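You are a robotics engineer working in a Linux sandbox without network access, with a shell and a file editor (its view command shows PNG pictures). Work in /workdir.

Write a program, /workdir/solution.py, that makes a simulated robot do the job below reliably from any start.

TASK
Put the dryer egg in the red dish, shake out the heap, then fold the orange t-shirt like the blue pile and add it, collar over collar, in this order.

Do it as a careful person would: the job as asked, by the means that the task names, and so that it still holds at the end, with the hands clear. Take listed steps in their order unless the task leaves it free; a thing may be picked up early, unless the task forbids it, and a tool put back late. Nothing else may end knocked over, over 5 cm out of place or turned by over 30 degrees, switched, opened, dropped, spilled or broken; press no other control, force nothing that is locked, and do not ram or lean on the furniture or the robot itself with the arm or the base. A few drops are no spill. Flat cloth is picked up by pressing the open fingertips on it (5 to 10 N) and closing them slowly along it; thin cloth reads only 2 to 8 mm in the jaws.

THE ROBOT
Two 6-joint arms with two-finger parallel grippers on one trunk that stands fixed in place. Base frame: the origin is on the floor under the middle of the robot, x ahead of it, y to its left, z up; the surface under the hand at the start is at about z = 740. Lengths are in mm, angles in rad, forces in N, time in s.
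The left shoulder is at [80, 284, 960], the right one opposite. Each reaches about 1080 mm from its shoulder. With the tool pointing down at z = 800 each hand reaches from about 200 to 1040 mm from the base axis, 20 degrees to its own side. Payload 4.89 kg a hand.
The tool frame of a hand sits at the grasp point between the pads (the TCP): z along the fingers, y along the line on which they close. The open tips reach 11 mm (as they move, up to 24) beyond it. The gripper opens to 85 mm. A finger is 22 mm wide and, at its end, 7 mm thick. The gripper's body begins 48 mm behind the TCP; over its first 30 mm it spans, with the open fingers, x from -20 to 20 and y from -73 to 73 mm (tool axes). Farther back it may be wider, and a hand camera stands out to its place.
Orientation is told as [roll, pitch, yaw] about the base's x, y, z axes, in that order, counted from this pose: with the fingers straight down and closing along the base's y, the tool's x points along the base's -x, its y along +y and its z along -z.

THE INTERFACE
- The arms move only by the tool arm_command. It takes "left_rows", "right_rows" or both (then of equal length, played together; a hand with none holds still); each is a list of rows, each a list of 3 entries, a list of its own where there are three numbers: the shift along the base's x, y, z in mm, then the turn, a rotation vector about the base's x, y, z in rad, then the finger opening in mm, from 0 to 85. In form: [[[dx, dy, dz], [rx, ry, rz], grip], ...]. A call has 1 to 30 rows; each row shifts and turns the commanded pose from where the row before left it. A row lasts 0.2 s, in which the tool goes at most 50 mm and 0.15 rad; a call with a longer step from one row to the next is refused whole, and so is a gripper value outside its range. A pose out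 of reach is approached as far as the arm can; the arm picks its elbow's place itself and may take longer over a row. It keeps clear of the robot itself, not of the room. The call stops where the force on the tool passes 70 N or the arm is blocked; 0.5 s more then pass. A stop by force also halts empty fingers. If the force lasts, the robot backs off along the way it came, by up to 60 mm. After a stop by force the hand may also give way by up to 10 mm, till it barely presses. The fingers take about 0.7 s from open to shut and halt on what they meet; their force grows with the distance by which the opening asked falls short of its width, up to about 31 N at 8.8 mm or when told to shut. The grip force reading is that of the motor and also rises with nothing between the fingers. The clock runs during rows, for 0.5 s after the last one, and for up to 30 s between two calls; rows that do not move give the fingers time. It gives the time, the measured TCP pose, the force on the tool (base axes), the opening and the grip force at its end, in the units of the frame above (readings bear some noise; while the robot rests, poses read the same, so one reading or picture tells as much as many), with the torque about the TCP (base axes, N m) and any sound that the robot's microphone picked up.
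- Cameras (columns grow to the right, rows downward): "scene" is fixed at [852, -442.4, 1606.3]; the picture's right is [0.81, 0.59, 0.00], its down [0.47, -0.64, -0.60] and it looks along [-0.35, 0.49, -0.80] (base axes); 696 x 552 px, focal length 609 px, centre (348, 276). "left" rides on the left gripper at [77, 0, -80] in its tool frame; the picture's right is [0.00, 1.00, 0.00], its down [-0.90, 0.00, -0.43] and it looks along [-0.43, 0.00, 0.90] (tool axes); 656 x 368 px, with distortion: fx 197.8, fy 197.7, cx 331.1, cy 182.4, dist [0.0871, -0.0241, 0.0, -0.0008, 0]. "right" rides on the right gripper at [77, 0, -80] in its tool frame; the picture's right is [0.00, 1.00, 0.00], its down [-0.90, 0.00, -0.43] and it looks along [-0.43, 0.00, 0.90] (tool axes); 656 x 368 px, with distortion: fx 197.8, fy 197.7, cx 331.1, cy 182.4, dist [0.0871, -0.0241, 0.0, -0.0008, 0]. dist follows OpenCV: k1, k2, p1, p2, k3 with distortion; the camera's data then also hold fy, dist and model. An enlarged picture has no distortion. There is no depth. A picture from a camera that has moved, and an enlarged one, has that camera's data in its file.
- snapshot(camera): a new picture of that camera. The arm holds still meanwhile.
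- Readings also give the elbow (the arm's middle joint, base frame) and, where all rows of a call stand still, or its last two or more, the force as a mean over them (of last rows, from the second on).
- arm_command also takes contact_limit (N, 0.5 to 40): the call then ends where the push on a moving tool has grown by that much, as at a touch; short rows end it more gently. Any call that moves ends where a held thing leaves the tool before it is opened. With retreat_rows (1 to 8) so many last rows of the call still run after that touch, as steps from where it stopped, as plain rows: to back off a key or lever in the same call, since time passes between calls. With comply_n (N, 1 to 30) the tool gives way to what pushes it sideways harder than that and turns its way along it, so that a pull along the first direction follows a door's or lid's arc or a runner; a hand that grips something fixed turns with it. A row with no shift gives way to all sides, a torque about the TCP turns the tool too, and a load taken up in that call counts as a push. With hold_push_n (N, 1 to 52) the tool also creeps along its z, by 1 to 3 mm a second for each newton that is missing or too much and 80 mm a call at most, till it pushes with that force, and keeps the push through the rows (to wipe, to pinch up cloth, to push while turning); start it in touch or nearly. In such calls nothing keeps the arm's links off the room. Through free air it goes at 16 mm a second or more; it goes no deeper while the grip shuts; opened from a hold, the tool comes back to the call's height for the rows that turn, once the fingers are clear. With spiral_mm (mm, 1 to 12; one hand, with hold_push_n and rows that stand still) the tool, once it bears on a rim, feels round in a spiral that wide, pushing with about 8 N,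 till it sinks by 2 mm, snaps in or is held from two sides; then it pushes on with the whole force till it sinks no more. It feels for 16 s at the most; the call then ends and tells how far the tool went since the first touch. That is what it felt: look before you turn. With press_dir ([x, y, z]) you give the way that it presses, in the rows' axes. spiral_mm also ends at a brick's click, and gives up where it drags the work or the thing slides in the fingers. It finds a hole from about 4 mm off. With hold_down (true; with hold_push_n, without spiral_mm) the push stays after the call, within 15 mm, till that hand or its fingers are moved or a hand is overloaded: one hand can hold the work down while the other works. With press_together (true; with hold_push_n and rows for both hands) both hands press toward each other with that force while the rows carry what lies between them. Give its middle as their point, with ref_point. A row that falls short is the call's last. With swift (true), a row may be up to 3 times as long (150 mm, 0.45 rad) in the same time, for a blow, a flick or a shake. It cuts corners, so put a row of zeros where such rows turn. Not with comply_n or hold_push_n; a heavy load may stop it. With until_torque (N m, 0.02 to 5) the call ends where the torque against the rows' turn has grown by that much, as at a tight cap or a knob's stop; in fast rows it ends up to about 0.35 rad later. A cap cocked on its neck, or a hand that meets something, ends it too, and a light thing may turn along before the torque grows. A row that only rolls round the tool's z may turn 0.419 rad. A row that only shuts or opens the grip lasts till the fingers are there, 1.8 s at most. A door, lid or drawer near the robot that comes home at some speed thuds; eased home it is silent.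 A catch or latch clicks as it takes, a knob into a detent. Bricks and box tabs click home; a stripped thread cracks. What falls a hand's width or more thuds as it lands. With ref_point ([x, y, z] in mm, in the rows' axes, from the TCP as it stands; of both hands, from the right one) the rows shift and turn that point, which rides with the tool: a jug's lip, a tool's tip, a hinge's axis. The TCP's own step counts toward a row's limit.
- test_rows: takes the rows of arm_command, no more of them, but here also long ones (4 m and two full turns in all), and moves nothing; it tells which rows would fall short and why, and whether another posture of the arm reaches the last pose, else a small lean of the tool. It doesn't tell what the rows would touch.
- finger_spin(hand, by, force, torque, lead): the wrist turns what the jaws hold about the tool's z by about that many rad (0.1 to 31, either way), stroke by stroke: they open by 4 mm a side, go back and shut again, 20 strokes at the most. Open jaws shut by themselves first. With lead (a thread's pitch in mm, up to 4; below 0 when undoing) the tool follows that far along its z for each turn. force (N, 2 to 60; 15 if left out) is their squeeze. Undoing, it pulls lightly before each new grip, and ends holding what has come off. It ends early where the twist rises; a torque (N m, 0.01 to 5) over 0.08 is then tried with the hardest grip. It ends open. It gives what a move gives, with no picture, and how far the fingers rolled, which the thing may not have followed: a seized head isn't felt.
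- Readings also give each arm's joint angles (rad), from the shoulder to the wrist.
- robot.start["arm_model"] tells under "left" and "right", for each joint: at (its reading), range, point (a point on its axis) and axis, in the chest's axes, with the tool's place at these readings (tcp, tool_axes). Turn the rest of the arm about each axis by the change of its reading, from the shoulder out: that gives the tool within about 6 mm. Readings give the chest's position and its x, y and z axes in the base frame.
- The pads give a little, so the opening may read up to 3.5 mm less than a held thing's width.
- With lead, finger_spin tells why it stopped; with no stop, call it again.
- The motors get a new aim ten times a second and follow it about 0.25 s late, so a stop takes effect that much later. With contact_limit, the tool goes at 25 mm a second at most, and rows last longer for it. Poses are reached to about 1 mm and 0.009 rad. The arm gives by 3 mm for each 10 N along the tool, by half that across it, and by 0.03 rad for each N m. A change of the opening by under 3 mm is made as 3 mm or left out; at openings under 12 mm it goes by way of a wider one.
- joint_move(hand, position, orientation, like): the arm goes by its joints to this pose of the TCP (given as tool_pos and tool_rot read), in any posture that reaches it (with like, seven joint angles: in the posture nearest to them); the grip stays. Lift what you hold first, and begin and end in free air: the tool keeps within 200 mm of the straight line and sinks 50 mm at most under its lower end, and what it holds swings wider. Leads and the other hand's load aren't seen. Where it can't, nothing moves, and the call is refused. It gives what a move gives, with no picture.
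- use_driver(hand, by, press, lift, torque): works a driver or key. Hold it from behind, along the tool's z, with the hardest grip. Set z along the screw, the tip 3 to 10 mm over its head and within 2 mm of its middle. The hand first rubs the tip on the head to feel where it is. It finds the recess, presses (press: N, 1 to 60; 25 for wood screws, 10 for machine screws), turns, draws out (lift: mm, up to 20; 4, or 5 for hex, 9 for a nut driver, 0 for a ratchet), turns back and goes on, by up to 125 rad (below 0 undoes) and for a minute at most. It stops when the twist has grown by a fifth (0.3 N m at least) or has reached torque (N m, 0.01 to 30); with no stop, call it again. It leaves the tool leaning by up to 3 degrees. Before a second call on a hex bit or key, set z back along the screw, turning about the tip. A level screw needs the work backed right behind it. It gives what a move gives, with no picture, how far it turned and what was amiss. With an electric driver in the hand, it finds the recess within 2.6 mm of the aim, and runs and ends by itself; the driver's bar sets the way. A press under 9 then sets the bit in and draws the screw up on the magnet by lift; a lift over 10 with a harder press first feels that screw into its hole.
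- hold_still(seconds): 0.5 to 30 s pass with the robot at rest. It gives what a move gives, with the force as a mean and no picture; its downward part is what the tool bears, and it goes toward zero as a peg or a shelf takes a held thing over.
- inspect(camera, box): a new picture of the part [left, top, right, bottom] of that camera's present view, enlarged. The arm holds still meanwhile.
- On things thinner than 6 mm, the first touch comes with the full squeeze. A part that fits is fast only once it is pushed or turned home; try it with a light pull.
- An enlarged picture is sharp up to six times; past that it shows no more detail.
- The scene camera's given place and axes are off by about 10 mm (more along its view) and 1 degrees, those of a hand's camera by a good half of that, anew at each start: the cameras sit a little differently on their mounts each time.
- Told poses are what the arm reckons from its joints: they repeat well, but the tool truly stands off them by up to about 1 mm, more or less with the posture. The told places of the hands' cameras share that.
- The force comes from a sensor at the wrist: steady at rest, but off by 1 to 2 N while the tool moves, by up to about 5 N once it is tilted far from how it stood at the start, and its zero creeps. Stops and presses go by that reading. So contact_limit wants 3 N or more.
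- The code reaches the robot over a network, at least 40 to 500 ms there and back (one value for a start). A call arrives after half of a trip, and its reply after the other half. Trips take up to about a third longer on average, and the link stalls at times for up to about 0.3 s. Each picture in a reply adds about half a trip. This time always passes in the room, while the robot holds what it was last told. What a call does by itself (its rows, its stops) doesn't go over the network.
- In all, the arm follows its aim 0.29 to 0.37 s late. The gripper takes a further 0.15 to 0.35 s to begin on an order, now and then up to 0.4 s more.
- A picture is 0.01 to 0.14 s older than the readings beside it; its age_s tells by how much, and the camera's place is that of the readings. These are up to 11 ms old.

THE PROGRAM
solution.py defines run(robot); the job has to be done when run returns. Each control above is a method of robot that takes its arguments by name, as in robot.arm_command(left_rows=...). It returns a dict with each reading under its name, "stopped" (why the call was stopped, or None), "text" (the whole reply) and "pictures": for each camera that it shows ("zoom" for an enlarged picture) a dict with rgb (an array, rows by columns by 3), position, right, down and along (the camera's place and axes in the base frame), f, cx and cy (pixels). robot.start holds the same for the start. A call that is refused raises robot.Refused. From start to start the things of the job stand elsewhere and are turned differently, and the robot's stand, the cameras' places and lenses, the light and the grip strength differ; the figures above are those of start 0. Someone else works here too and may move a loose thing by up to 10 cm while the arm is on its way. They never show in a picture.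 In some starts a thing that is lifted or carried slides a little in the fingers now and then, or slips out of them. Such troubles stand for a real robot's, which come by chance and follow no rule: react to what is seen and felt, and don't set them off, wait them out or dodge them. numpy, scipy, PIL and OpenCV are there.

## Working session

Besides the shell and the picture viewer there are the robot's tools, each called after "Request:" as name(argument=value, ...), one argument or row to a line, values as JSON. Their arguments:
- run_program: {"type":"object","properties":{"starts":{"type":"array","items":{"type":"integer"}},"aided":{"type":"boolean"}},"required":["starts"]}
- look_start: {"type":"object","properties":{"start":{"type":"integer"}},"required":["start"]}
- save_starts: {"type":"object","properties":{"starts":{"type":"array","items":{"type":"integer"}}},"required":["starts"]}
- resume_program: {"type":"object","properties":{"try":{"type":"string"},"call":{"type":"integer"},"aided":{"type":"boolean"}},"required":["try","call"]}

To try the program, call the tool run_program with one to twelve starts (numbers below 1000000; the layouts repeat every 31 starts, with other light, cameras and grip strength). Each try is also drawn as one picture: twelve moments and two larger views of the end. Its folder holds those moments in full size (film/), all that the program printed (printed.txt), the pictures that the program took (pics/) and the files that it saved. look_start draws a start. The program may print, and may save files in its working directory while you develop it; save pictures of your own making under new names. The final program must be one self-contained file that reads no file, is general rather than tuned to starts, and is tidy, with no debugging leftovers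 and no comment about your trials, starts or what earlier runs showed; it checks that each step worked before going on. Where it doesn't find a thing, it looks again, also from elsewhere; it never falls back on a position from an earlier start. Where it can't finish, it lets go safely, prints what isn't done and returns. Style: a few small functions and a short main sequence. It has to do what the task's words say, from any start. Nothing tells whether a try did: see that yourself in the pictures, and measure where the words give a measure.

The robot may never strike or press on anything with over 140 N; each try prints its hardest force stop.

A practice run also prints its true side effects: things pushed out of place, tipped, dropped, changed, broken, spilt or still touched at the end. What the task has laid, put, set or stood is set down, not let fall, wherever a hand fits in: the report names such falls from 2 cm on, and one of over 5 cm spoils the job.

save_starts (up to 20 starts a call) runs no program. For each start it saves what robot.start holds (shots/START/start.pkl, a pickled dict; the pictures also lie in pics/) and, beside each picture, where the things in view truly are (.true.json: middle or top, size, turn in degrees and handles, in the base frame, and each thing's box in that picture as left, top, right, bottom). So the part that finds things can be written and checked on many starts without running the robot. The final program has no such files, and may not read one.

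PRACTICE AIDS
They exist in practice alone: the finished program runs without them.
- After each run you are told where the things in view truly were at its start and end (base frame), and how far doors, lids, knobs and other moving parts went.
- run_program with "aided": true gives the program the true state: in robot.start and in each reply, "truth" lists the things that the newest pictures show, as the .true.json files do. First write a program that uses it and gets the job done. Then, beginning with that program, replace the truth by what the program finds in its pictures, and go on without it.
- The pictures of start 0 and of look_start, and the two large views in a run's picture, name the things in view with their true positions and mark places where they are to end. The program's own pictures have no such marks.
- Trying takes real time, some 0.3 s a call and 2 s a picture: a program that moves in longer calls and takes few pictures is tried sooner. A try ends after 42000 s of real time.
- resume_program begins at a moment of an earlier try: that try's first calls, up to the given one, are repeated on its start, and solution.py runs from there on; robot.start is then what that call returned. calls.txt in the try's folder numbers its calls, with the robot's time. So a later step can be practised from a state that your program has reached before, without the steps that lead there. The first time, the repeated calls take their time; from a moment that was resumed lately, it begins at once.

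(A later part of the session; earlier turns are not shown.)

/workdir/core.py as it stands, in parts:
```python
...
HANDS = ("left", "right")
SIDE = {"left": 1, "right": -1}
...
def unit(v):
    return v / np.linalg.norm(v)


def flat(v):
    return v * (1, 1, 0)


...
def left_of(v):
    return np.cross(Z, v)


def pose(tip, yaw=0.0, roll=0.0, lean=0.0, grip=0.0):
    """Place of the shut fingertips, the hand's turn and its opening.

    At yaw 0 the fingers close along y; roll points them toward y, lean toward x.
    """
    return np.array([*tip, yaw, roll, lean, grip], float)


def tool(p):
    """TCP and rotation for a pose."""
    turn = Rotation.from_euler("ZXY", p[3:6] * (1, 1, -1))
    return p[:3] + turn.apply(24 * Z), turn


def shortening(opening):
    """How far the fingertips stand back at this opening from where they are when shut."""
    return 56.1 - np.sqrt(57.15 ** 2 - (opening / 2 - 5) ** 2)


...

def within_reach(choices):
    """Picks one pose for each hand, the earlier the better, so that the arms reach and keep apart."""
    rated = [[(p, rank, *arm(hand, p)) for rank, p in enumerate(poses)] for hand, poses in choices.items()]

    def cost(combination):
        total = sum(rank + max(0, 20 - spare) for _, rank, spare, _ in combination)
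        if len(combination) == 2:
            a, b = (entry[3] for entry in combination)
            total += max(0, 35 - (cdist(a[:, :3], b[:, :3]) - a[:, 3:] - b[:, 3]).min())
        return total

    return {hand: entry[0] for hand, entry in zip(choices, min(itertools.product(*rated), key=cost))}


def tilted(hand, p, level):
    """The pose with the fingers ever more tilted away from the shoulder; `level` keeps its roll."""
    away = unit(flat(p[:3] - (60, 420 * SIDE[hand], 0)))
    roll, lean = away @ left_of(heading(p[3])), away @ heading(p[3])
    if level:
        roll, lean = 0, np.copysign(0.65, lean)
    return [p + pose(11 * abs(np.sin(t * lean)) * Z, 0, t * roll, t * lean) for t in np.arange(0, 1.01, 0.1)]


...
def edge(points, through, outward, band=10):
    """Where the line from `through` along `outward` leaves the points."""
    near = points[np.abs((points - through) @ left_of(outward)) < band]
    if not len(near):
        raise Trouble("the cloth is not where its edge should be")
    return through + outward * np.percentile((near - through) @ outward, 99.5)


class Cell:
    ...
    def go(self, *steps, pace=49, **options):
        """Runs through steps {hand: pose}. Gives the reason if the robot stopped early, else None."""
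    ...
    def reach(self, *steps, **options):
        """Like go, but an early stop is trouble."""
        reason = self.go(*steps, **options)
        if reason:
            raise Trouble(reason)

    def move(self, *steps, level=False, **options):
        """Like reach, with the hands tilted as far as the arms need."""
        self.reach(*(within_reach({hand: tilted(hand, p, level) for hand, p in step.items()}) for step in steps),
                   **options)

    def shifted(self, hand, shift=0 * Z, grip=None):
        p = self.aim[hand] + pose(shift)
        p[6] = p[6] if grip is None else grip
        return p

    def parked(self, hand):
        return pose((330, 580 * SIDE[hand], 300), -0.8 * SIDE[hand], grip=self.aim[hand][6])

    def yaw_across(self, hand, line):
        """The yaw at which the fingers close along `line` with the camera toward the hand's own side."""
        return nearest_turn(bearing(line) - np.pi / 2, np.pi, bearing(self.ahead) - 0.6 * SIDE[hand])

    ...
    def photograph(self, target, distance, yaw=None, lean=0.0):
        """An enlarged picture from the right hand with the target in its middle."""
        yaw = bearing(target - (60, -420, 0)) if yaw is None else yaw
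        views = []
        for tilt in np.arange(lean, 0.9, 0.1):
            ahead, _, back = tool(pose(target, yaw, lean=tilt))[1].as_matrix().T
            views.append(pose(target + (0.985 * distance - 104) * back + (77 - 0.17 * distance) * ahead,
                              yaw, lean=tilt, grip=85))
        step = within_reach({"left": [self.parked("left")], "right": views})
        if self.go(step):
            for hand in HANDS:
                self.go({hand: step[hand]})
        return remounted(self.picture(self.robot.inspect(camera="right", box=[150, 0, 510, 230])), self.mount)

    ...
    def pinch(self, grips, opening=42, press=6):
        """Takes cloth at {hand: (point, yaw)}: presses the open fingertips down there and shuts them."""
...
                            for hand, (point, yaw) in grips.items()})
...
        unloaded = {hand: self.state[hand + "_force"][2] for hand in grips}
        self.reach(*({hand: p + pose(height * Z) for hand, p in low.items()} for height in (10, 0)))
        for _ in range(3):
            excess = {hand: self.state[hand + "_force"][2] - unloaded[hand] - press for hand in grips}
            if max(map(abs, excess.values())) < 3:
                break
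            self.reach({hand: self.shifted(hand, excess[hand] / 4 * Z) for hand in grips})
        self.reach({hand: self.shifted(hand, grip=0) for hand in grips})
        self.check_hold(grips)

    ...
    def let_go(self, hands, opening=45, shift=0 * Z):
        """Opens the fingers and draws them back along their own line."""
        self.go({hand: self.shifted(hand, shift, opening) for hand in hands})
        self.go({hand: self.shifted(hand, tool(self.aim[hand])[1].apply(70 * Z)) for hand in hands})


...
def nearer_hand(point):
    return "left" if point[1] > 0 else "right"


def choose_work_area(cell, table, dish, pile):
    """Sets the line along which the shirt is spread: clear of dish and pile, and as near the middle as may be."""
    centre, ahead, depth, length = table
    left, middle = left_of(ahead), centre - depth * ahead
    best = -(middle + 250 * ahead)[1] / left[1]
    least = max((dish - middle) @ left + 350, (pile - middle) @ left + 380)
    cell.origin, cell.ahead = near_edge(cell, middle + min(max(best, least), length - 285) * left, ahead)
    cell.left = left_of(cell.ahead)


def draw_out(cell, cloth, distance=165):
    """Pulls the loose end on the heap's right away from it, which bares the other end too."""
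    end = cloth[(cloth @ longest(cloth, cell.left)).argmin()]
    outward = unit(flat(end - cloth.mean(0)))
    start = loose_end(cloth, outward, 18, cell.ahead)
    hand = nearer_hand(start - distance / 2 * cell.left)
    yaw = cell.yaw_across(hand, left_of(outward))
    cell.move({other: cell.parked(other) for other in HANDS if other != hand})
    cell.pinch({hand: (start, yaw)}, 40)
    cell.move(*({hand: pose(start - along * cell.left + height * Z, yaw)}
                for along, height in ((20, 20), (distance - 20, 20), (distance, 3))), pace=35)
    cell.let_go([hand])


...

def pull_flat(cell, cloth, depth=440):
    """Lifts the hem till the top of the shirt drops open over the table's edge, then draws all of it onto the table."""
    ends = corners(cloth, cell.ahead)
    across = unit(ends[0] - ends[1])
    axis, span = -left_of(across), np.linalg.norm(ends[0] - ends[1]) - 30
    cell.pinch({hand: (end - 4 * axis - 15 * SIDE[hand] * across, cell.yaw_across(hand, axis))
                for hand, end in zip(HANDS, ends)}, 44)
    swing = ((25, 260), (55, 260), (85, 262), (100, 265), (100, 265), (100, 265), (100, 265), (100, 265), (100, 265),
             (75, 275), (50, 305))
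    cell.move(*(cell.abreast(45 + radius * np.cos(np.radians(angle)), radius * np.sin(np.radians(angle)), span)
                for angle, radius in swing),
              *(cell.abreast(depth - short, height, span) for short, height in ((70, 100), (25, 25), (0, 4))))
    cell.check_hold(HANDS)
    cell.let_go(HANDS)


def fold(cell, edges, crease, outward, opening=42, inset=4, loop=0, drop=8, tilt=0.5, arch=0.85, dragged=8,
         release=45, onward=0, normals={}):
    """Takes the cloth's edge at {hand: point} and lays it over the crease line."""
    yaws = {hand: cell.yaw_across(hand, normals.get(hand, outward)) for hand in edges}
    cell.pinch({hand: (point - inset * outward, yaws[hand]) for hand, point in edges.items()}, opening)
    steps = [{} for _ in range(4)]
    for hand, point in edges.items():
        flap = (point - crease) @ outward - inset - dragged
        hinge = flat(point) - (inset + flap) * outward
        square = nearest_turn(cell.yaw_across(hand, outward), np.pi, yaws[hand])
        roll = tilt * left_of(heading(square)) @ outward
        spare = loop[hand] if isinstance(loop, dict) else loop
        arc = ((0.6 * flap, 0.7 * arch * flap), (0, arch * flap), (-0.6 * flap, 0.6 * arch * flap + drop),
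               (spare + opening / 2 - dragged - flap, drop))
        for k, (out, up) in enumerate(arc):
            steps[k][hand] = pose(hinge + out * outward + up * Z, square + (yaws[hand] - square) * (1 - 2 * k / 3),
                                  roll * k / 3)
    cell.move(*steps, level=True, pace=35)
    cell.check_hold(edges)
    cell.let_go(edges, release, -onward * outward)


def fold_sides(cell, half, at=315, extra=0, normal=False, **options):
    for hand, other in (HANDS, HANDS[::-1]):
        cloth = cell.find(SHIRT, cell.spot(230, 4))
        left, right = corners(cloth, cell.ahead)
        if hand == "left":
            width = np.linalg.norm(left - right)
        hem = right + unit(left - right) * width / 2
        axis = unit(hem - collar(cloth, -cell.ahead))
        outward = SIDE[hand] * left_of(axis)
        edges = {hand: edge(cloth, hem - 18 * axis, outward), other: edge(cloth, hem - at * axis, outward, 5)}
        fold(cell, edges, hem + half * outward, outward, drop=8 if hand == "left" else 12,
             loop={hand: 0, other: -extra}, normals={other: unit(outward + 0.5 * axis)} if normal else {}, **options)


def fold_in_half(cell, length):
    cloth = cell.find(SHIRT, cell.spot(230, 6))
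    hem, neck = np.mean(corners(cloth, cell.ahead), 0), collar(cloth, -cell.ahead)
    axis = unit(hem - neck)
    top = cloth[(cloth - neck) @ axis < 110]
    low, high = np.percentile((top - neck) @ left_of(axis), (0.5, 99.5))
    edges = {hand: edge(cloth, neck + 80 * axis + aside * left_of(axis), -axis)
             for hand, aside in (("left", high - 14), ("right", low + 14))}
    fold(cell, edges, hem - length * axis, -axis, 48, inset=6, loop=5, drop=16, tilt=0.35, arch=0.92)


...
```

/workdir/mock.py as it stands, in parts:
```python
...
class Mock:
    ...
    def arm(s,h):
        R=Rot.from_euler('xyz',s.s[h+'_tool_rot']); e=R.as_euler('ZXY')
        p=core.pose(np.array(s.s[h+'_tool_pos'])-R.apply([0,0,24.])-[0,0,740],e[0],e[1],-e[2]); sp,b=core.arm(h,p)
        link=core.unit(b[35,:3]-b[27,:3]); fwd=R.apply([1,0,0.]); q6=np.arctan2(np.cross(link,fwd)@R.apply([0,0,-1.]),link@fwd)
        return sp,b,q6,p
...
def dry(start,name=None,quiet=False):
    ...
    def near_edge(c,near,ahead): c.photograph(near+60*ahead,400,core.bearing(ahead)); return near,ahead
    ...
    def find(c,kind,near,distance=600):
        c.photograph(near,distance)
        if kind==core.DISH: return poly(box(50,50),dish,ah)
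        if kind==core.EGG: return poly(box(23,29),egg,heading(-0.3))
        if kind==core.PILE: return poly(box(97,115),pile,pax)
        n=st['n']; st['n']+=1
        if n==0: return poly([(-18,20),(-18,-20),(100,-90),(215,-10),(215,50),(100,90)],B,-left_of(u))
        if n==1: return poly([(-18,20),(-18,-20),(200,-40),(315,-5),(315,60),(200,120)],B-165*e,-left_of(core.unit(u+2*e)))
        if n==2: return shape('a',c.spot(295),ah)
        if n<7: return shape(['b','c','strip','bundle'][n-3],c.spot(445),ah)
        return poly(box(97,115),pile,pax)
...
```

```bash
cd /workdir; python - <<'E'
s=open('core.py').read()
def rep(a,b,n=1):
    global s
    assert s.count(a)>=1,a
    s=s.replace(a,b)
rep('''def within_reach(choices):''','''def gap(a, b):
    return (cdist(a[:, :3], b[:, :3]) - a[:, 3:] - b[:, 3]).min()


def within_reach(choices):''')
rep('''            a, b = (entry[3] for entry in combination)
            total += max(0, 35 - (cdist(a[:, :3], b[:, :3]) - a[:, 3:] - b[:, 3]).min())
''','''            total += max(0, 35 - gap(*(entry[3] for entry in combination)))
''')
rep('''    def shifted(self''','''    def travel(self, step):
        """Takes the hands through free air, one after the other if the arms would else come too close."""
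        start, goal = np.array([self.aim[hand] for hand in HANDS]), np.array([step.get(h, self.aim[h]) for h in HANDS])
        routes = [[start, goal], [start, [goal[0], start[1]], goal], [start, [start[0], goal[1]], goal]]

        def room(route):
            return min(40, *(gap(*(arm(hand, p)[1] for hand, p in zip(HANDS, both)))
                             for a, b in zip(route, route[1:]) for both in np.linspace(a, b, 10)))

        return self.go(*(dict(zip(HANDS, both)) for both in max(routes, key=room)[1:]))

    def shifted(self''')
rep('''        if self.go(step):
            for hand in HANDS:
                self.go({hand: step[hand]})
''','''        if self.travel(step):
            for hand in HANDS:
                self.go({hand: step[hand]})
''')
rep('''        self.reach(*({hand: p + pose(height * Z) for hand, p in low.items()} for height in (140, 25)))
''','''        self.travel(within_reach({hand: tilted(hand, p + pose(130 * Z), False) for hand, p in low.items()}))
        self.reach({hand: p + pose(25 * Z) for hand, p in low.items()})
''')
rep('''tool(self.aim[hand])[1].apply(70 * Z))''','''tool(self.aim[hand])[1].apply(25 * Z) + 45 * Z)''')
rep('''    best = -(middle + 250 * ahead)[1] / left[1]
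    least = max((dish - middle) @ left + 350, (pile - middle) @ left + 380)
    cell.origin, cell.ahead = near_edge(cell, middle + min(max(best, least), length - 285) * left, ahead)
''','''
    def stretch(origin):
        return max(np.linalg.norm(origin + inward * ahead + side * aside * left - (60, 420 * side, 0))
                   for side in (1, -1) for inward, aside in ((430, 160), (170, -240)))

    least = max((thing - middle) @ left for thing in (dish, pile)) + 335
    places = [middle + aside * left for aside in np.linspace(min(least, length - 285), length - 285, 60)]
    cell.origin, cell.ahead = near_edge(cell, min(places, key=stretch), ahead)
''')
rep('depth=440','depth=432')
rep('''release=45, onward=0, normals={}):''','''release=45, onward=0, normals={}, slide=0):''')
rep('''    steps = [{} for _ in range(4)]
    for hand, point in edges.items():
        flap = (point - crease) @ outward - inset - dragged
        hinge = flat(point) - (inset + flap) * outward
''','''    if slide:
        cell.move({hand: cell.shifted(hand, slide * outward + 12 * Z) for hand in edges}, pace=30)
    steps = [{} for _ in range(4)]
    for hand, point in edges.items():
        flap = (point - crease) @ outward - inset - dragged
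        hinge = flat(point) - (inset + flap - slide) * outward
''')
rep('''    cell.move(*steps, level=True, pace=35)''','''    cell.move(*steps, pace=35)''')
rep('''    fold(cell, edges, hem - length * axis, -axis, 48, inset=6, loop=5, drop=16, tilt=0.35, arch=0.92)''',
'''    slide = max(np.linalg.norm(hem + side * 80 * left_of(axis) - (60, 420 * side, 0)) for side in (1, -1)) - 850
    fold(cell, edges, hem - length * axis, -axis, 48, inset=6, loop=5, drop=16, tilt=0.35, arch=0.92,
         slide=np.clip(slide, 0, 140))''')
rep('''    cell.move({other: cell.parked(other) for other in HANDS if other != hand})''','''    cell.travel({other: cell.parked(other) for other in HANDS})''')
open('core.py','w').write(s)
E
sed -i 's/v=V\[S\]/v=V.get(S,V[93])/' solution.py; sed -i "s/c.spot(445)/c.spot(437)/; s/if n<7: return shape(\['b','c','strip','bundle'\]\[n-3\],c.spot(437),ah)/if n<7: return shape(['b','c','strip','bundle'][n-3],c.spot(437 if n<6 else 400),ah)/" mock.py; time python mock.py $(seq 93 123) 2>&1 | cut -c1-170 | awk '/ok/{h=$0;next}{if(h){print h;h=""};print}'
```

```text
93 (L0) ok 75 calls 157 s area [500.  46.   0.] 0.0
   call 21 pinch<shake_out: spare [254, -7] gap 270 q6 1.68 lean 0.00 ends [[718, 455, 788], [813, 149, 790]]
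   call 22 pinch<shake_out: spare [269, -6] gap 270 q6 1.67 lean 0.45 ends [[718, 455, 763], [813, 149, 765]]
   call 23 pinch<shake_out: spare [270, -6] gap 270 q6 1.67 lean 0.45 ends [[718, 455, 763], [813, 149, 765]]
94 (L1) ok 74 calls 158 s area [400.8  98.3   0. ] 45.0
   call 47 pinch<fold<fold_sides: spare [215, 19] gap -67 q6 1.22 lean 0.00 ends [[646, 19, 788], [795, 275, 790]]
   call 48 pinch<fold<fold_sides: spare [217, 22] gap -66 q6 1.18 lean 0.52 ends [[646, 19, 763], [795, 275, 765]]
   call 49 pinch<fold<fold_sides: spare [218, 22] gap -66 q6 1.18 lean 0.52 ends [[646, 19, 763], [795, 275, 765]]
   call 50 fold<fold_sides: spare [254, 15] gap -40 q6 1.30 lean 0.00 ends [[445, 217, 760], [717, 348, 775]]
   call 70 add_to_pile: spare [-18] gap 447 q6 0.55 lean 0.00 ends [[1100, -209, 820]]
   call 71 let_go<add_to_pile: spare [-18] gap 452 q6 0.55 lean 0.00 ends [[1100, -209, 820]]
   call 72 let_go<add_to_pile: spare [-12] gap 450 q6 0.56 lean 0.00 ends [[1087, -218, 885]]
99 (L6) ok 75 calls 159 s area [500.  21.   0.] 0.0
   call 22 pinch<shake_out: spare [183, 20] gap 273 q6 1.63 lean 0.58 ends [[803, 393, 763], [848, 73, 765]]
   call 23 pinch<shake_out: spare [184, 20] gap 273 q6 1.63 lean 0.58 ends [[803, 393, 763], [848, 73, 765]]
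   call 62 let_go<fold<fold_in_half: spare [2, 17] gap 72 q6 1.37 lean 0.00 ends [[824, 99, 847], [820, -59, 849]]
109 (L16) ok 75 calls 158 s area [550.  23.   0.] 0.0
   call 41 pinch<fold<fold_sides: spare [78, 99] gap 35 q6 0.71 lean 0.58 ends [[958, 177, 765], [657, 255, 765]]
   call 42 pinch<fold<fold_sides: spare [78, 99] gap 38 q6 0.71 lean 0.58 ends [[958, 177, 765], [657, 255, 765]]
120 (L27) ok 74 calls 151 s area [500. 123.   0.] 0.0
   call 40 pinch<fold<fold_sides: spare [56, 39] gap 33 q6 0.82 lean 0.58 ends [[917, 277, 763], [622, 349, 765]]
   call 41 pinch<fold<fold_sides: spare [57, 39] gap 36 q6 0.82 lean 0.58 ends [[917, 277, 763], [622, 349, 765]]
   call 42 fold<fold_sides: spare [30, 46] gap 3 q6 0.82 lean 0.19 ends [[913, 168, 771], [636, 84, 769]]
122 (L29) ok 75 calls 156 s area [450.    1.7   0. ] 0.0
   call 21 pinch<shake_out: spare [247, -4] gap 236 q6 1.67 lean 0.00 ends [[726, 401, 788], [828, 105, 789]]
   call 22 pinch<shake_out: spare [261, -3] gap 236 q6 1.66 lean 0.13 ends [[726, 401, 763], [828, 105, 764]]
   call 23 pinch<shake_out: spare [262, -2] gap 236 q6 1.66 lean 0.13 ends [[726, 401, 763], [828, 105, 764]]
real	0m43.947s
user	0m43.149s
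sys	0m0.259s
```

```bash
cd /workdir; python - <<'E'
s=open('core.py').read()
def rep(a,b,n=1):
    global s
    assert s.count(a)>=1,a
    s=s.replace(a,b)
a=s.index("def within_reach("); b=s.index("def tilted(")
s=s[:a]+'''def easiest(choices):
    """Picks one pose for each hand, the earlier the better, so that the arms reach and keep apart: (strain, step)."""
    rated = [[(p, rank, *arm(hand, p)) for rank, p in enumerate(poses)] for hand, poses in choices.items()]

    def strain(combination):
        total = sum(rank + max(0, 20 - spare) for _, rank, spare, _ in combination)
        if len(combination) == 2:
            total += max(0, 35 - gap(*(entry[3] for entry in combination)))
        return total

    best = min(itertools.product(*rated), key=strain)
    return strain(best), {hand: entry[0] for hand, entry in zip(choices, best)}


def within_reach(step, level=False):
    return easiest({hand: tilted(hand, p, level) for hand, p in step.items()})[1]


'''+s[b:]
rep('''        self.reach(*(within_reach({hand: tilted(hand, p, level) for hand, p in step.items()}) for step in steps),
                   **options)''','''        self.reach(*map(within_reach, steps), **options)''')
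rep("def move(self, *steps, level=False, **options):","def move(self, *steps, **options):")
rep('''within_reach({"left": [self.parked("left")], "right": views})''','''easiest({"left": [self.parked("left")], "right": views})[1]''')
rep('''        low = within_reach({hand: tilted(hand, pose(point - shortening(opening) * Z, yaw, grip=opening), True)
                            for hand, (point, yaw) in grips.items()})
        self.travel(within_reach({hand: tilted(hand, p + pose(130 * Z), False) for hand, p in low.items()}))''',
'''        low = within_reach({hand: pose(point - shortening(opening) * Z, yaw, grip=opening)
                            for hand, (point, yaw) in grips.items()}, level=True)
        self.travel(within_reach({hand: p + pose(130 * Z) for hand, p in low.items()}))''')
s=s.replace(", level=True, pace=",", pace=")
rep('''    hand = nearer_hand(start - distance / 2 * cell.left)''','''    pull = unit(0.5 * unit((60, -420, 0) - start) - cell.left)
    hand = nearer_hand(start + distance / 2 * pull)''')
rep("pose(start - along * cell.left + height * Z, yaw)","pose(start + along * pull + height * Z, yaw)")
rep('''    for hand, other in (HANDS, HANDS[::-1]):
        cloth''','''    for side in (1, -1):
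        cloth''')
rep('''        if hand == "left":
            width''','''        if side == 1:
            width''')
rep('''        outward = SIDE[hand] * left_of(axis)
        edges = {hand: edge(cloth, hem - 18 * axis, outward), other: edge(cloth, hem - at * axis, outward, 5)}
        fold(cell, edges, hem + half * outward, outward, drop=8 if hand == "left" else 12,''','''        outward = side * left_of(axis)
        points = edge(cloth, hem - 18 * axis, outward), edge(cloth, hem - at * axis, outward, 5)
        hand, other = min(HANDS, HANDS[::-1], key=lambda hands: easiest(
            {hand: tilted(hand, pose(point, cell.yaw_across(hand, outward)), True)
             for hand, point in zip(hands, points)})[0])
        edges = {hand: points[0], other: points[1]}
        fold(cell, edges, hem + half * outward, outward, drop=8 if side == 1 else 12,''')
open('core.py','w').write(s)
E
sed -i "s/B-165\*e,/B-160*e-36*ah,/" mock.py; python mock.py $(seq 93 123) 2>&1 | cut -c1-170 | awk '/ok/{h=$0;next}{if(h){print h;h=""};print}'; grep -h "fold<fold_sides" tmp/dry_start{93,95,96,100,111}/log.txt | grep -v -e pinch -e let_go | cut -c1-200
```

```text
99 (L6) ok 75 calls 158 s area [500.  21.   0.] 0.0
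   call 62 let_go<fold<fold_in_half: spare [2, 17] gap 72 q6 1.37 lean 0.00 ends [[824, 99, 847], [820, -59, 849]]
109 (L16) ok 75 calls 158 s area [550.  23.   0.] 0.0
   call 41 pinch<fold<fold_sides: spare [78, 99] gap 35 q6 0.71 lean 0.58 ends [[958, 177, 765], [657, 255, 765]]
   call 42 pinch<fold<fold_sides: spare [78, 99] gap 38 q6 0.71 lean 0.58 ends [[958, 177, 765], [657, 255, 765]]
120 (L27) ok 74 calls 151 s area [500. 123.   0.] 0.0
   call 40 pinch<fold<fold_sides: spare [56, 39] gap 33 q6 0.82 lean 0.58 ends [[917, 277, 763], [622, 349, 765]]
   call 41 pinch<fold<fold_sides: spare [57, 39] gap 36 q6 0.82 lean 0.58 ends [[917, 277, 763], [622, 349, 765]]
   call 42 fold<fold_sides: spare [30, 46] gap 3 q6 0.82 lean 0.19 ends [[913, 168, 771], [636, 84, 769]]
50 [95.2|1] fold<fold_sides L[911  93 772] r[0.41, -0.26, -0.11] w3.5 F[0 0 6] R[621  11 769] r[0.5, 0.0, 0.0] w3.5 F[0 0 6]  
59 [112.8|1] fold<fold_sides L[621  87 773] r[-0.5, 0.0, -0.02] w3.5 F[0 0 6] R[906  -3 778] r[-0.3, -0.43, 0.11] w3.5 F[0 0 0]  
50 [93.4|1] fold<fold_sides L[768  46 769] r[0.5, 0.0, 0.0] w3.5 F[0 0 6] R[471 -53 769] r[0.5, 0.0, 0.0] w3.5 F[0 0 6]  
59 [110.8|1] fold<fold_sides L[472  62 773] r[-0.5, 0.0, -0.02] w3.5 F[0 0 0] R[767 -42 773] r[-0.5, 0.0, -0.02] w3.5 F[0 0 6]  
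50 [90.4|1] fold<fold_sides L[668 -66 769] r[0.5, 0.0, 0.0] w3.5 F[0 0 6] R[ 396 -133  769] r[0.5, 0.0, 0.0] w3.5 F[0 0 6]  
59 [108.4|1] fold<fold_sides L[ 667 -153  773] r[-0.5, 0.0, -0.02] w3.5 F[0 0 6] R[396 -72 773] r[-0.5, 0.0, -0.02] w3.5 F[0 0 6]  
50 [92.0|1] fold<fold_sides L[768 188 769] r[0.5, 0.0, 0.0] w3.5 F[0 0 6] R[501 122 769] r[0.5, 0.0, 0.47] w3.5 F[0 0 6]  
59 [110.6|1] fold<fold_sides L[767 101 773] r[-0.5, 0.0, -0.02] w3.5 F[0 0 0] R[497 175 776] r[-0.2, -0.04, -0.47] w3.5 F[0 0 0]  
50 [93.0|1] fold<fold_sides L[668  41 769] r[0.5, 0.0, 0.0] w3.5 F[0 0 6] R[396 -24 769] r[0.5, 0.0, 0.0] w3.5 F[0 0 6]  
59 [110.2|1] fold<fold_sides L[667 -37 773] r[-0.5, 0.0, -0.02] w3.5 F[0 0 0] R[396  45 773] r[-0.5, 0.0, -0.02] w3.5 F[0 0 0]  
```

Request:
run_program(
  starts=[93,94,95,96,100,102,107,111,115,119,120,123],
  aided=true,
)

```text
start 93: the program ran to its end; ended at 251 s after 117 calls; force stops 0; side effects: none; picture: runs/016_start93/film.png
truly, at the start (base frame, mm): dryer egg middle [572.0, -144.0, 761.0], turned 155.0 degrees; egg dish top [585.0, -289.0, 745.0], turned -80.0 degrees; orange t-shirt middle [723.0, 395.0, 771.0], its own corners (two of the hem, then the upper outer ends) [[697.0, 374.0, 748.0], [723.0, 375.0, 741.0], [805.0, 330.0, 741.0], [667.0, 481.0, 742.0]], the middle of its top edge [760.0, 424.0, 742.0], 21% lying open; red dish middle [585.0, -289.0, 755.0], turned -80.0 degrees; folded blue t-shirt middle [796.0, -290.0, 771.0], turned -88.0 degrees; folded blue t-shirt middle [794.0, -286.0, 750.0], turned -90.0 degrees
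truly, at the end (base frame, mm): dryer egg middle [586.0, -286.0, 766.0], turned 134.0 degrees; egg dish top [585.0, -289.0, 745.0], turned -80.0 degrees; orange t-shirt middle [766.0, -272.0, 790.0], its own corners (two of the hem, then the upper outer ends) [[845.0, -211.0, 788.0], [865.0, -273.0, 797.0], [717.0, -312.0, 790.0], [792.0, -222.0, 785.0]], the middle of its top edge [880.0, -265.0, 784.0], 26% lying open; red dish middle [585.0, -289.0, 755.0], turned -80.0 degrees; folded blue t-shirt middle [799.0, -318.0, 771.0], turned -81.0 degrees; folded blue t-shirt middle [797.0, -297.0, 750.0], turned -88.0 degrees

start 94: the program ran to its end; ended at 96 s after 55 calls; force stops 0; side effects: none; picture: runs/016_start94/film.png
truly, at the start (base frame, mm): dryer egg middle [747.0, -166.0, 761.0], turned -124.0 degrees; egg dish top [890.0, -288.0, 745.0], turned -38.0 degrees; orange t-shirt middle [533.0, 276.0, 771.0], its own corners (two of the hem, then the upper outer ends) [[523.0, 244.0, 748.0], [544.0, 260.0, 741.0], [637.0, 271.0, 741.0], [437.0, 315.0, 742.0]], the middle of its top edge [545.0, 321.0, 742.0], 22% lying open; red dish middle [890.0, -288.0, 755.0], turned -38.0 degrees
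truly, at the end (base frame, mm): dryer egg middle [890.0, -286.0, 766.0], turned -90.0 degrees; egg dish top [890.0, -288.0, 745.0], turned -38.0 degrees; orange t-shirt middle [504.0, 180.0, 746.0], its own corners (two of the hem, then the upper outer ends) [[564.0, 406.0, 749.0], [734.0, 159.0, 746.0], [598.0, -11.0, 748.0], [293.0, 332.0, 743.0]], the middle of its top edge [521.0, 227.0, 746.0], 65% lying open

start 95: the program ran to its end; ended at 208 s after 115 calls; force stops 0; side effects: none; picture: runs/016_start95/film.png
truly, at the start (base frame, mm): dryer egg middle [475.0, -165.0, 761.0], turned 154.0 degrees; egg dish top [445.0, -354.0, 745.0], turned -97.0 degrees; orange t-shirt middle [584.0, 329.0, 770.0], its own corners (two of the hem, then the upper outer ends) [[551.0, 329.0, 748.0], [572.0, 314.0, 741.0], [610.0, 228.0, 741.0], [593.0, 432.0, 742.0]], the middle of its top edge [631.0, 330.0, 742.0], 21% lying open; folded blue t-shirt middle [666.0, -384.0, 771.0], turned -81.0 degrees; folded blue t-shirt middle [665.0, -375.0, 750.0], turned -83.0 degrees; red dish middle [445.0, -354.0, 755.0], turned -97.0 degrees
truly, at the end (base frame, mm): dryer egg middle [443.0, -348.0, 766.0], turned 112.0 degrees; egg dish top [445.0, -354.0, 745.0], turned -97.0 degrees; orange t-shirt middle [643.0, -367.0, 796.0], its own corners (two of the hem, then the upper outer ends) [[714.0, -319.0, 793.0], [751.0, -392.0, 792.0], [580.0, -405.0, 797.0], [700.0, -319.0, 796.0]], the middle of its top edge [753.0, -385.0, 790.0], 26% lying open; red dish middle [445.0, -354.0, 755.0], turned -97.0 degrees; folded blue t-shirt middle [666.0, -385.0, 771.0], turned -81.0 degrees; folded blue t-shirt middle [665.0, -375.0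, 750.0], turned -83.0 degrees

start 96: the program ran to its end; ended at 72 s after 44 calls; force stops 0; side effects: none; picture: runs/016_start96/film.png
truly, at the start (base frame, mm): dryer egg middle [341.0, -550.0, 761.0], turned 143.0 degrees; egg dish top [319.0, -754.0, 745.0], turned -91.0 degrees; orange t-shirt middle [510.0, -157.0, 771.0], its own corners (two of the hem, then the upper outer ends) [[482.0, -175.0, 748.0], [508.0, -176.0, 741.0], [586.0, -228.0, 741.0], [462.0, -66.0, 742.0]], the middle of its top edge [549.0, -131.0, 742.0], 21% lying open; red dish middle [319.0, -754.0, 755.0], turned -91.0 degrees; folded blue t-shirt middle [551.0, -780.0, 771.0], turned -92.0 degrees; folded blue t-shirt middle [549.0, -779.0, 750.0], turned -95.0 degrees
truly, at the end (base frame, mm): dryer egg middle [320.0, -752.0, 766.0], turned 121.0 degrees; egg dish top [319.0, -754.0, 745.0], turned -91.0 degrees; orange t-shirt middle [510.0, -157.0, 771.0], its own corners (two of the hem, then the upper outer ends) [[482.0, -175.0, 748.0], [508.0, -176.0, 741.0], [586.0, -228.0, 741.0], [462.0, -66.0, 742.0]], the middle of its top edge [549.0, -131.0, 742.0], 21% lying open

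start 100: the program ran to its end; ended at 169 s after 85 calls; force stops 0; side effects: none; picture: runs/016_start100/film.png
truly, at the start (base frame, mm): dryer egg middle [480.0, 7.0, 761.0], turned 177.0 degrees; egg dish top [435.0, -191.0, 745.0], turned -89.0 degrees; orange t-shirt middle [646.0, 492.0, 770.0], its own corners (two of the hem, then the upper outer ends) [[613.0, 484.0, 748.0], [638.0, 475.0, 741.0], [696.0, 401.0, 741.0], [628.0, 594.0, 742.0]], the middle of its top edge [691.0, 505.0, 742.0], 21% lying open; red dish middle [435.0, -191.0, 755.0], turned -89.0 degrees; folded blue t-shirt middle [644.0, -194.0, 771.0], turned -90.0 degrees; folded blue t-shirt middle [642.0, -192.0, 750.0], turned -93.0 degrees
truly, at the end (base frame, mm): dryer egg middle [429.0, -185.0, 766.0], turned -150.0 degrees; egg dish top [435.0, -191.0, 745.0], turned -89.0 degrees; orange t-shirt middle [593.0, 109.0, 745.0], its own corners (two of the hem, then the upper outer ends) [[809.0, 192.0, 755.0], [817.0, -9.0, 745.0], [480.0, -93.0, 748.0], [508.0, 65.0, 751.0]], the middle of its top edge [394.0, 140.0, 742.0], 73% lying open

start 102: the program ran to its end; ended at 231 s after 113 calls; force stops 0; side effects: none; picture: runs/016_start102/film.png
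truly, at the start (base frame, mm): dryer egg middle [553.0, -192.0, 761.0], turned 171.0 degrees; egg dish top [540.0, -390.0, 745.0], turned -98.0 degrees; orange t-shirt middle [675.0, 221.0, 770.0], its own corners (two of the hem, then the upper outer ends) [[642.0, 214.0, 748.0], [666.0, 204.0, 741.0], [720.0, 127.0, 741.0], [662.0, 324.0, 742.0]], the middle of its top edge [721.0, 232.0, 742.0], 22% lying open; folded blue t-shirt middle [749.0, -407.0, 771.0], turned -93.0 degrees; red dish middle [540.0, -390.0, 755.0], turned -98.0 degrees; folded blue t-shirt middle [747.0, -407.0, 750.0], turned -96.0 degrees
truly, at the end (base frame, mm): dryer egg middle [542.0, -386.0, 766.0], turned -152.0 degrees; egg dish top [540.0, -390.0, 745.0], turned -98.0 degrees; orange t-shirt middle [730.0, -350.0, 784.0], its own corners (two of the hem, then the upper outer ends) [[728.0, -216.0, 750.0], [806.0, -256.0, 762.0], [796.0, -355.0, 785.0], [757.0, -408.0, 791.0]], the middle of its top edge [831.0, -407.0, 783.0], 36% lying open; red dish middle [540.0, -390.0, 755.0], turned -98.0 degrees; folded blue t-shirt middle [749.0, -407.0, 771.0], turned -93.0 degrees; folded blue t-shirt middle [747.0, -407.0, 750.0], turned -96.0 degrees

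start 107: the program ran to its end; ended at 216 s after 115 calls; force stops 0; side effects: none; picture: runs/016_start107/film.png
truly, at the start (base frame, mm): dryer egg middle [413.0, -97.0, 761.0], turned -168.0 degrees; egg dish top [382.0, -339.0, 745.0], turned -79.0 degrees; orange t-shirt middle [525.0, 356.0, 771.0], its own corners (two of the hem, then the upper outer ends) [[500.0, 333.0, 748.0], [527.0, 337.0, 741.0], [612.0, 298.0, 741.0], [463.0, 438.0, 742.0]], the middle of its top edge [560.0, 388.0, 742.0], 21% lying open; folded blue t-shirt middle [609.0, -322.0, 771.0], turned -100.0 degrees; folded blue t-shirt middle [607.0, -323.0, 750.0], turned -102.0 degrees; red dish middle [382.0, -339.0, 755.0], turned -79.0 degrees
truly, at the end (base frame, mm): dryer egg middle [377.0, -341.0, 766.0], turned -131.0 degrees; egg dish top [382.0, -339.0, 745.0], turned -79.0 degrees; orange t-shirt middle [598.0, -311.0, 794.0], its own corners (two of the hem, then the upper outer ends) [[699.0, -277.0, 791.0], [691.0, -335.0, 798.0], [632.0, -372.0, 791.0], [646.0, -251.0, 791.0]], the middle of its top edge [696.0, -333.0, 804.0], 27% lying open; red dish middle [382.0, -339.0, 755.0], turned -79.0 degrees; folded blue t-shirt middle [609.0, -322.0, 771.0], turned -100.0 degrees; folded blue t-shirt middle [607.0, -323.0, 750.0], turned -102.0 degrees

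start 111: the program ran to its end; ended at 74 s after 41 calls; force stops 0; side effects: none; picture: runs/016_start111/film.png
truly, at the start (base frame, mm): dryer egg middle [308.0, -200.0, 761.0], turned -176.0 degrees; egg dish top [362.0, -381.0, 745.0], turned -86.0 degrees; orange t-shirt middle [475.0, 325.0, 771.0], its own corners (two of the hem, then the upper outer ends) [[451.0, 301.0, 748.0], [477.0, 306.0, 741.0], [564.0, 270.0, 741.0], [410.0, 405.0, 742.0]], the middle of its top edge [509.0, 358.0, 742.0], 22% lying open; folded blue t-shirt middle [577.0, -372.0, 771.0], turned -101.0 degrees; folded blue t-shirt middle [575.0, -373.0, 750.0], turned -104.0 degrees; red dish middle [362.0, -381.0, 755.0], turned -86.0 degrees
truly, at the end (base frame, mm): dryer egg middle [359.0, -376.0, 766.0], turned -144.0 degrees; egg dish top [362.0, -381.0, 745.0], turned -86.0 degrees; orange t-shirt middle [475.0, 325.0, 771.0], its own corners (two of the hem, then the upper outer ends) [[451.0, 301.0, 748.0], [477.0, 306.0, 741.0], [564.0, 270.0, 741.0], [410.0, 405.0, 742.0]], the middle of its top edge [509.0, 358.0, 742.0], 22% lying open

start 115: the program ran to its end; ended at 257 s after 112 calls; force stops 0; side effects: none; picture: runs/016_start115/film.png
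truly, at the start (base frame, mm): dryer egg middle [394.0, -102.0, 761.0], turned 161.0 degrees; egg dish top [388.0, -282.0, 745.0], turned -79.0 degrees; orange t-shirt middle [523.0, 337.0, 770.0], its own corners (two of the hem, then the upper outer ends) [[490.0, 335.0, 748.0], [512.0, 321.0, 741.0], [555.0, 238.0, 741.0], [526.0, 441.0, 742.0]], the middle of its top edge [570.0, 341.0, 742.0], 22% lying open; folded blue t-shirt middle [617.0, -315.0, 771.0], turned -74.0 degrees; folded blue t-shirt middle [616.0, -306.0, 750.0], turned -77.0 degrees; red dish middle [388.0, -282.0, 755.0], turned -79.0 degrees
truly, at the end (base frame, mm): dryer egg middle [391.0, -280.0, 766.0], turned 140.0 degrees; egg dish top [388.0, -282.0, 745.0], turned -79.0 degrees; orange t-shirt middle [596.0, -300.0, 793.0], its own corners (two of the hem, then the upper outer ends) [[682.0, -232.0, 791.0], [696.0, -318.0, 790.0], [649.0, -339.0, 796.0], [558.0, -299.0, 786.0]], the middle of its top edge [702.0, -261.0, 788.0], 28% lying open; folded blue t-shirt middle [622.0, -325.0, 771.0], turned -70.0 degrees; red dish middle [388.0, -282.0, 755.0], turned -79.0 degrees; folded blue t-shirt middle [616.0, -309.0, 750.0], turned -76.0 degrees

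start 119: the program ran to its end; ended at 241 s after 114 calls; force stops 0; side effects: none; picture: runs/016_start119/film.png
truly, at the start (base frame, mm): dryer egg middle [403.0, -102.0, 761.0], turned 134.0 degrees; egg dish top [391.0, -281.0, 745.0], turned -96.0 degrees; orange t-shirt middle [511.0, 288.0, 770.0], its own corners (two of the hem, then the upper outer ends) [[478.0, 290.0, 748.0], [498.0, 274.0, 741.0], [530.0, 186.0, 741.0], [526.0, 391.0, 742.0]], the middle of its top edge [558.0, 286.0, 742.0], 21% lying open; folded blue t-shirt middle [628.0, -320.0, 771.0], turned -111.0 degrees; folded blue t-shirt middle [626.0, -313.0, 750.0], turned -114.0 degrees; red dish middle [391.0, -281.0, 755.0], turned -96.0 degrees
truly, at the end (base frame, mm): dryer egg middle [395.0, -279.0, 766.0], turned 120.0 degrees; egg dish top [391.0, -281.0, 745.0], turned -96.0 degrees; orange t-shirt middle [618.0, -306.0, 795.0], its own corners (two of the hem, then the upper outer ends) [[727.0, -285.0, 800.0], [701.0, -372.0, 790.0], [636.0, -359.0, 795.0], [633.0, -353.0, 807.0]], the middle of its top edge [715.0, -341.0, 788.0], 27% lying open; folded blue t-shirt middle [628.0, -320.0, 771.0], turned -111.0 degrees; red dish middle [391.0, -281.0, 755.0], turned -96.0 degrees; folded blue t-shirt middle [626.0, -313.0, 750.0], turned -114.0 degrees

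start 120: the program ran to its end; ended at 252 s after 113 calls; force stops 0; side effects: none; picture: runs/016_start120/film.png
truly, at the start (base frame, mm): dryer egg middle [587.0, -36.0, 761.0], turned -178.0 degrees; egg dish top [585.0, -213.0, 745.0], turned -92.0 degrees; orange t-shirt middle [719.0, 433.0, 770.0], its own corners (two of the hem, then the upper outer ends) [[686.0, 427.0, 748.0], [710.0, 416.0, 741.0], [763.0, 339.0, 741.0], [707.0, 536.0, 742.0]], the middle of its top edge [765.0, 443.0, 742.0], 21% lying open; red dish middle [585.0, -213.0, 755.0], turned -92.0 degrees; folded blue t-shirt middle [818.0, -212.0, 771.0], turned -87.0 degrees; folded blue t-shirt middle [817.0, -207.0, 750.0], turned -90.0 degrees
truly, at the end (base frame, mm): dryer egg middle [581.0, -214.0, 766.0], turned -144.0 degrees; egg dish top [585.0, -213.0, 745.0], turned -92.0 degrees; orange t-shirt middle [799.0, -202.0, 794.0], its own corners (two of the hem, then the upper outer ends) [[882.0, -131.0, 791.0], [896.0, -205.0, 794.0], [837.0, -264.0, 791.0], [821.0, -236.0, 800.0]], the middle of its top edge [909.0, -203.0, 794.0], 27% lying open; red dish middle [585.0, -213.0, 755.0], turned -92.0 degrees; folded blue t-shirt middle [818.0, -212.0, 771.0], turned -87.0 degrees; folded blue t-shirt middle [817.0, -207.0, 750.0], turned -90.0 degrees

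start 123: the program ran to its end; ended at 239 s after 119 calls; force stops 0; side effects: none; picture: runs/016_start123/film.png
truly, at the start (base frame, mm): dryer egg middle [562.0, -223.0, 761.0], turned 135.0 degrees; egg dish top [587.0, -420.0, 745.0], turned -96.0 degrees; orange t-shirt middle [807.0, 209.0, 770.0], its own corners (two of the hem, then the upper outer ends) [[773.0, 204.0, 748.0], [797.0, 193.0, 741.0], [846.0, 113.0, 741.0], [801.0, 312.0, 742.0]], the middle of its top edge [853.0, 217.0, 742.0], 21% lying open; red dish middle [587.0, -420.0, 755.0], turned -96.0 degrees; folded blue t-shirt middle [806.0, -416.0, 771.0], turned -77.0 degrees; folded blue t-shirt middle [805.0, -407.0, 750.0], turned -79.0 degrees
truly, at the end (base frame, mm): dryer egg middle [597.0, -426.0, 766.0], turned 126.0 degrees; egg dish top [587.0, -420.0, 745.0], turned -96.0 degrees; orange t-shirt middle [794.0, -408.0, 794.0], its own corners (two of the hem, then the upper outer ends) [[857.0, -347.0, 791.0], [878.0, -406.0, 793.0], [811.0, -467.0, 790.0], [824.0, -332.0, 791.0]], the middle of its top edge [908.0, -397.0, 783.0], 27% lying open; red dish middle [587.0, -420.0, 755.0], turned -96.0 degrees; folded blue t-shirt middle [807.0, -421.0, 771.0], turned -75.0 degrees; folded blue t-shirt middle [805.0, -407.0, 750.0], turned -79.0 degrees
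```

```bash
cd /workdir; for d in runs/016_*; do echo $d $(grep -E "^(core.Tr|pile|area)" $d/log.txt | cut -c1-200); grep -E "stopped|reach" $d/log.txt | grep -v "changed by as much" | grep -v '^ ' | cut -c1-420 | head -3; done; python mont2.py '016_*' 4,5,6 250 600 6
```

```text
runs/016_start100 area [350.9 148.2 0. ] -0.023275284357410223 core.Trouble: the fingers hold no cloth
runs/016_start102 area [451.6 2. 0. ] 0.23043086444883645 pile [ 743.3 -406.1 0. ] -2.4628067016601474 (np.float64(214.26428264978972), np.float64(174.6664737204643))
runs/016_start107 area [301. -0.1 0. ] 0.18524398209413548 pile [ 602.8 -321.6 0. ] -9.162345886230458 (np.float64(214.61348258876433), np.float64(175.02829589242572))
runs/016_start111 area [193.3 -0.5 0. ] -0.3328941569278207 core.Trouble: the thing looked for is not in view
29 [57.3|58] travel<photograph<near_edge<choose_work_area L[ 330  580 1064] r[0.0, -0.0, -0.8] w85.1 F[-0.4 -0.1  0.1] R[ 286 -490 1084] r[0.0, -0.28, 0.13] w84.8 F[-1.   0.8 -0.1]  right hand out of reach, approached as far as the arm can: row 1 (row 1: the arm would meet the robot's body; short by 18.0 mm and 0.017 rad)
31 [60.0|60] photograph<near_edge<choose_work_area R[ 286 -490 1084] r[0.0, -0.28, 0.13] w84.8 F[-0.6  0.9 -0.3]  right hand out of reach, approached as far as the arm can: row 1 (row 1: the arm would meet the robot's body; short by 45.0 mm and 0.035 rad)
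33 [62.1|62] travel<photograph<find L[ 330  580 1064] r[0.0, -0.0, -0.8] w85.1 F[-0.2  0.1 -0.1] R[ 286 -490 1084] r[0.0, -0.28, 0.13] w84.8 F[-0.7  0.7  0. ]  right hand out of reach, approached as far as the arm can: row 1 (row 1: the arm would meet the robot's body; short by 45.0 mm and 0.052 rad)
runs/016_start115 area [301.3 44.5 0. ] -0.0008536304299474361 pile [ 612.7 -315.9 0. ] 16.189205169677734 (np.float64(216.6665007231416), np.float64(176.20804388773433))
runs/016_start119 area [302.2 54.2 0. ] 0.051014331592369865 pile [ 624.7 -317.4 0. ] -20.69544982910159 (np.float64(216.6137613105568), np.float64(176.82501413200808))
runs/016_start120 area [500.9 114.8 0. ] 0.3456523359933673 pile [ 811.8 -210.8 0. ] 3.0127875804901123 (np.float64(214.2823627425148), np.float64(174.75812009560022))
runs/016_start123 area [501.5 -7.3 0. ] 0.023029786747940005 pile [ 800.4 -416. 0. ] 12.8580904006958 (np.float64(215.53243480250046), np.float64(176.40830095208844))
runs/016_start93 area [502.1 45.9 0. ] 0.2083193873591412 pile [ 790.6 -291.5 0. ] 2.950778722763062 (np.float64(216.2489831196524), np.float64(175.95196711177223))
runs/016_start94 area [393.8 102.1 0. ] 44.85092476047688 core.Trouble: out of reach
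50 [89.8|502] shake_out L[297 323 813] r[0.0, 0.0, -0.79] w3.6 F[ 1.1 -0.1  0.6] R[611   1 810] r[0.0, -0.0, 2.35] w6.4 F[-0.4  1.   0. ]  left hand out of reach, approached as far as the arm can: row 12 (row 12: the arm would meet the robot's body; short by 6.0 mm and 0.0 rad)
core.Trouble: out of reach
runs/016_start95 area [351. 0. 0.] -0.5192905774082428 pile [ 659.2 -384.6 0. ] 9.162346839904785 (np.float64(216.46057741266242), np.float64(176.14292398806742))
runs/016_start96 area [ 251. -105.1 0. ] 0.4832058190636012 core.Trouble: out of reach
29 [53.7|55] travel<photograph<near_edge<choose_work_area L[ 330  580 1065] r[0.0, 0.0, -0.8] w85.1 F[-0.1  0.  -0.4] R[ 283 -236 1064] r[0.0, -0.06, -0.2] w85.1 F[-0.6  0.   0.1]  right hand out of reach, approached as far as the arm can: row 13 (row 13: joint 2 at its end (1 is at the shoulder); short by 45.0 mm and 0.07 rad)
31 [55.9|57] photograph<near_edge<choose_work_area R[ 285 -226 1065] r[0.0, -0.06, -0.18] w85.1 F[-0.7 -0.3  0.3]  right hand out of reach, approached as far as the arm can: row 1 (row 1: joint 2 at its end (1 is at the shoulder); short by 34.0 mm and 0.052 rad)
35 [60.2|60] travel<draw_out L[ 330  580 1064] r[0.0, 0.0, -0.8] w85.1 F[ 0.3 -0.8 -0.3] R[ 453 -286 1094] r[0.0, 0.0, 0.58] w85.1 F[-0.5  0.   0.8]  right hand out of reach, approached as far as the arm can: row 3 (row 3: joint 6 at its end (1 is at the shoulder); short by 12.0 mm and 0.017 rad)
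```

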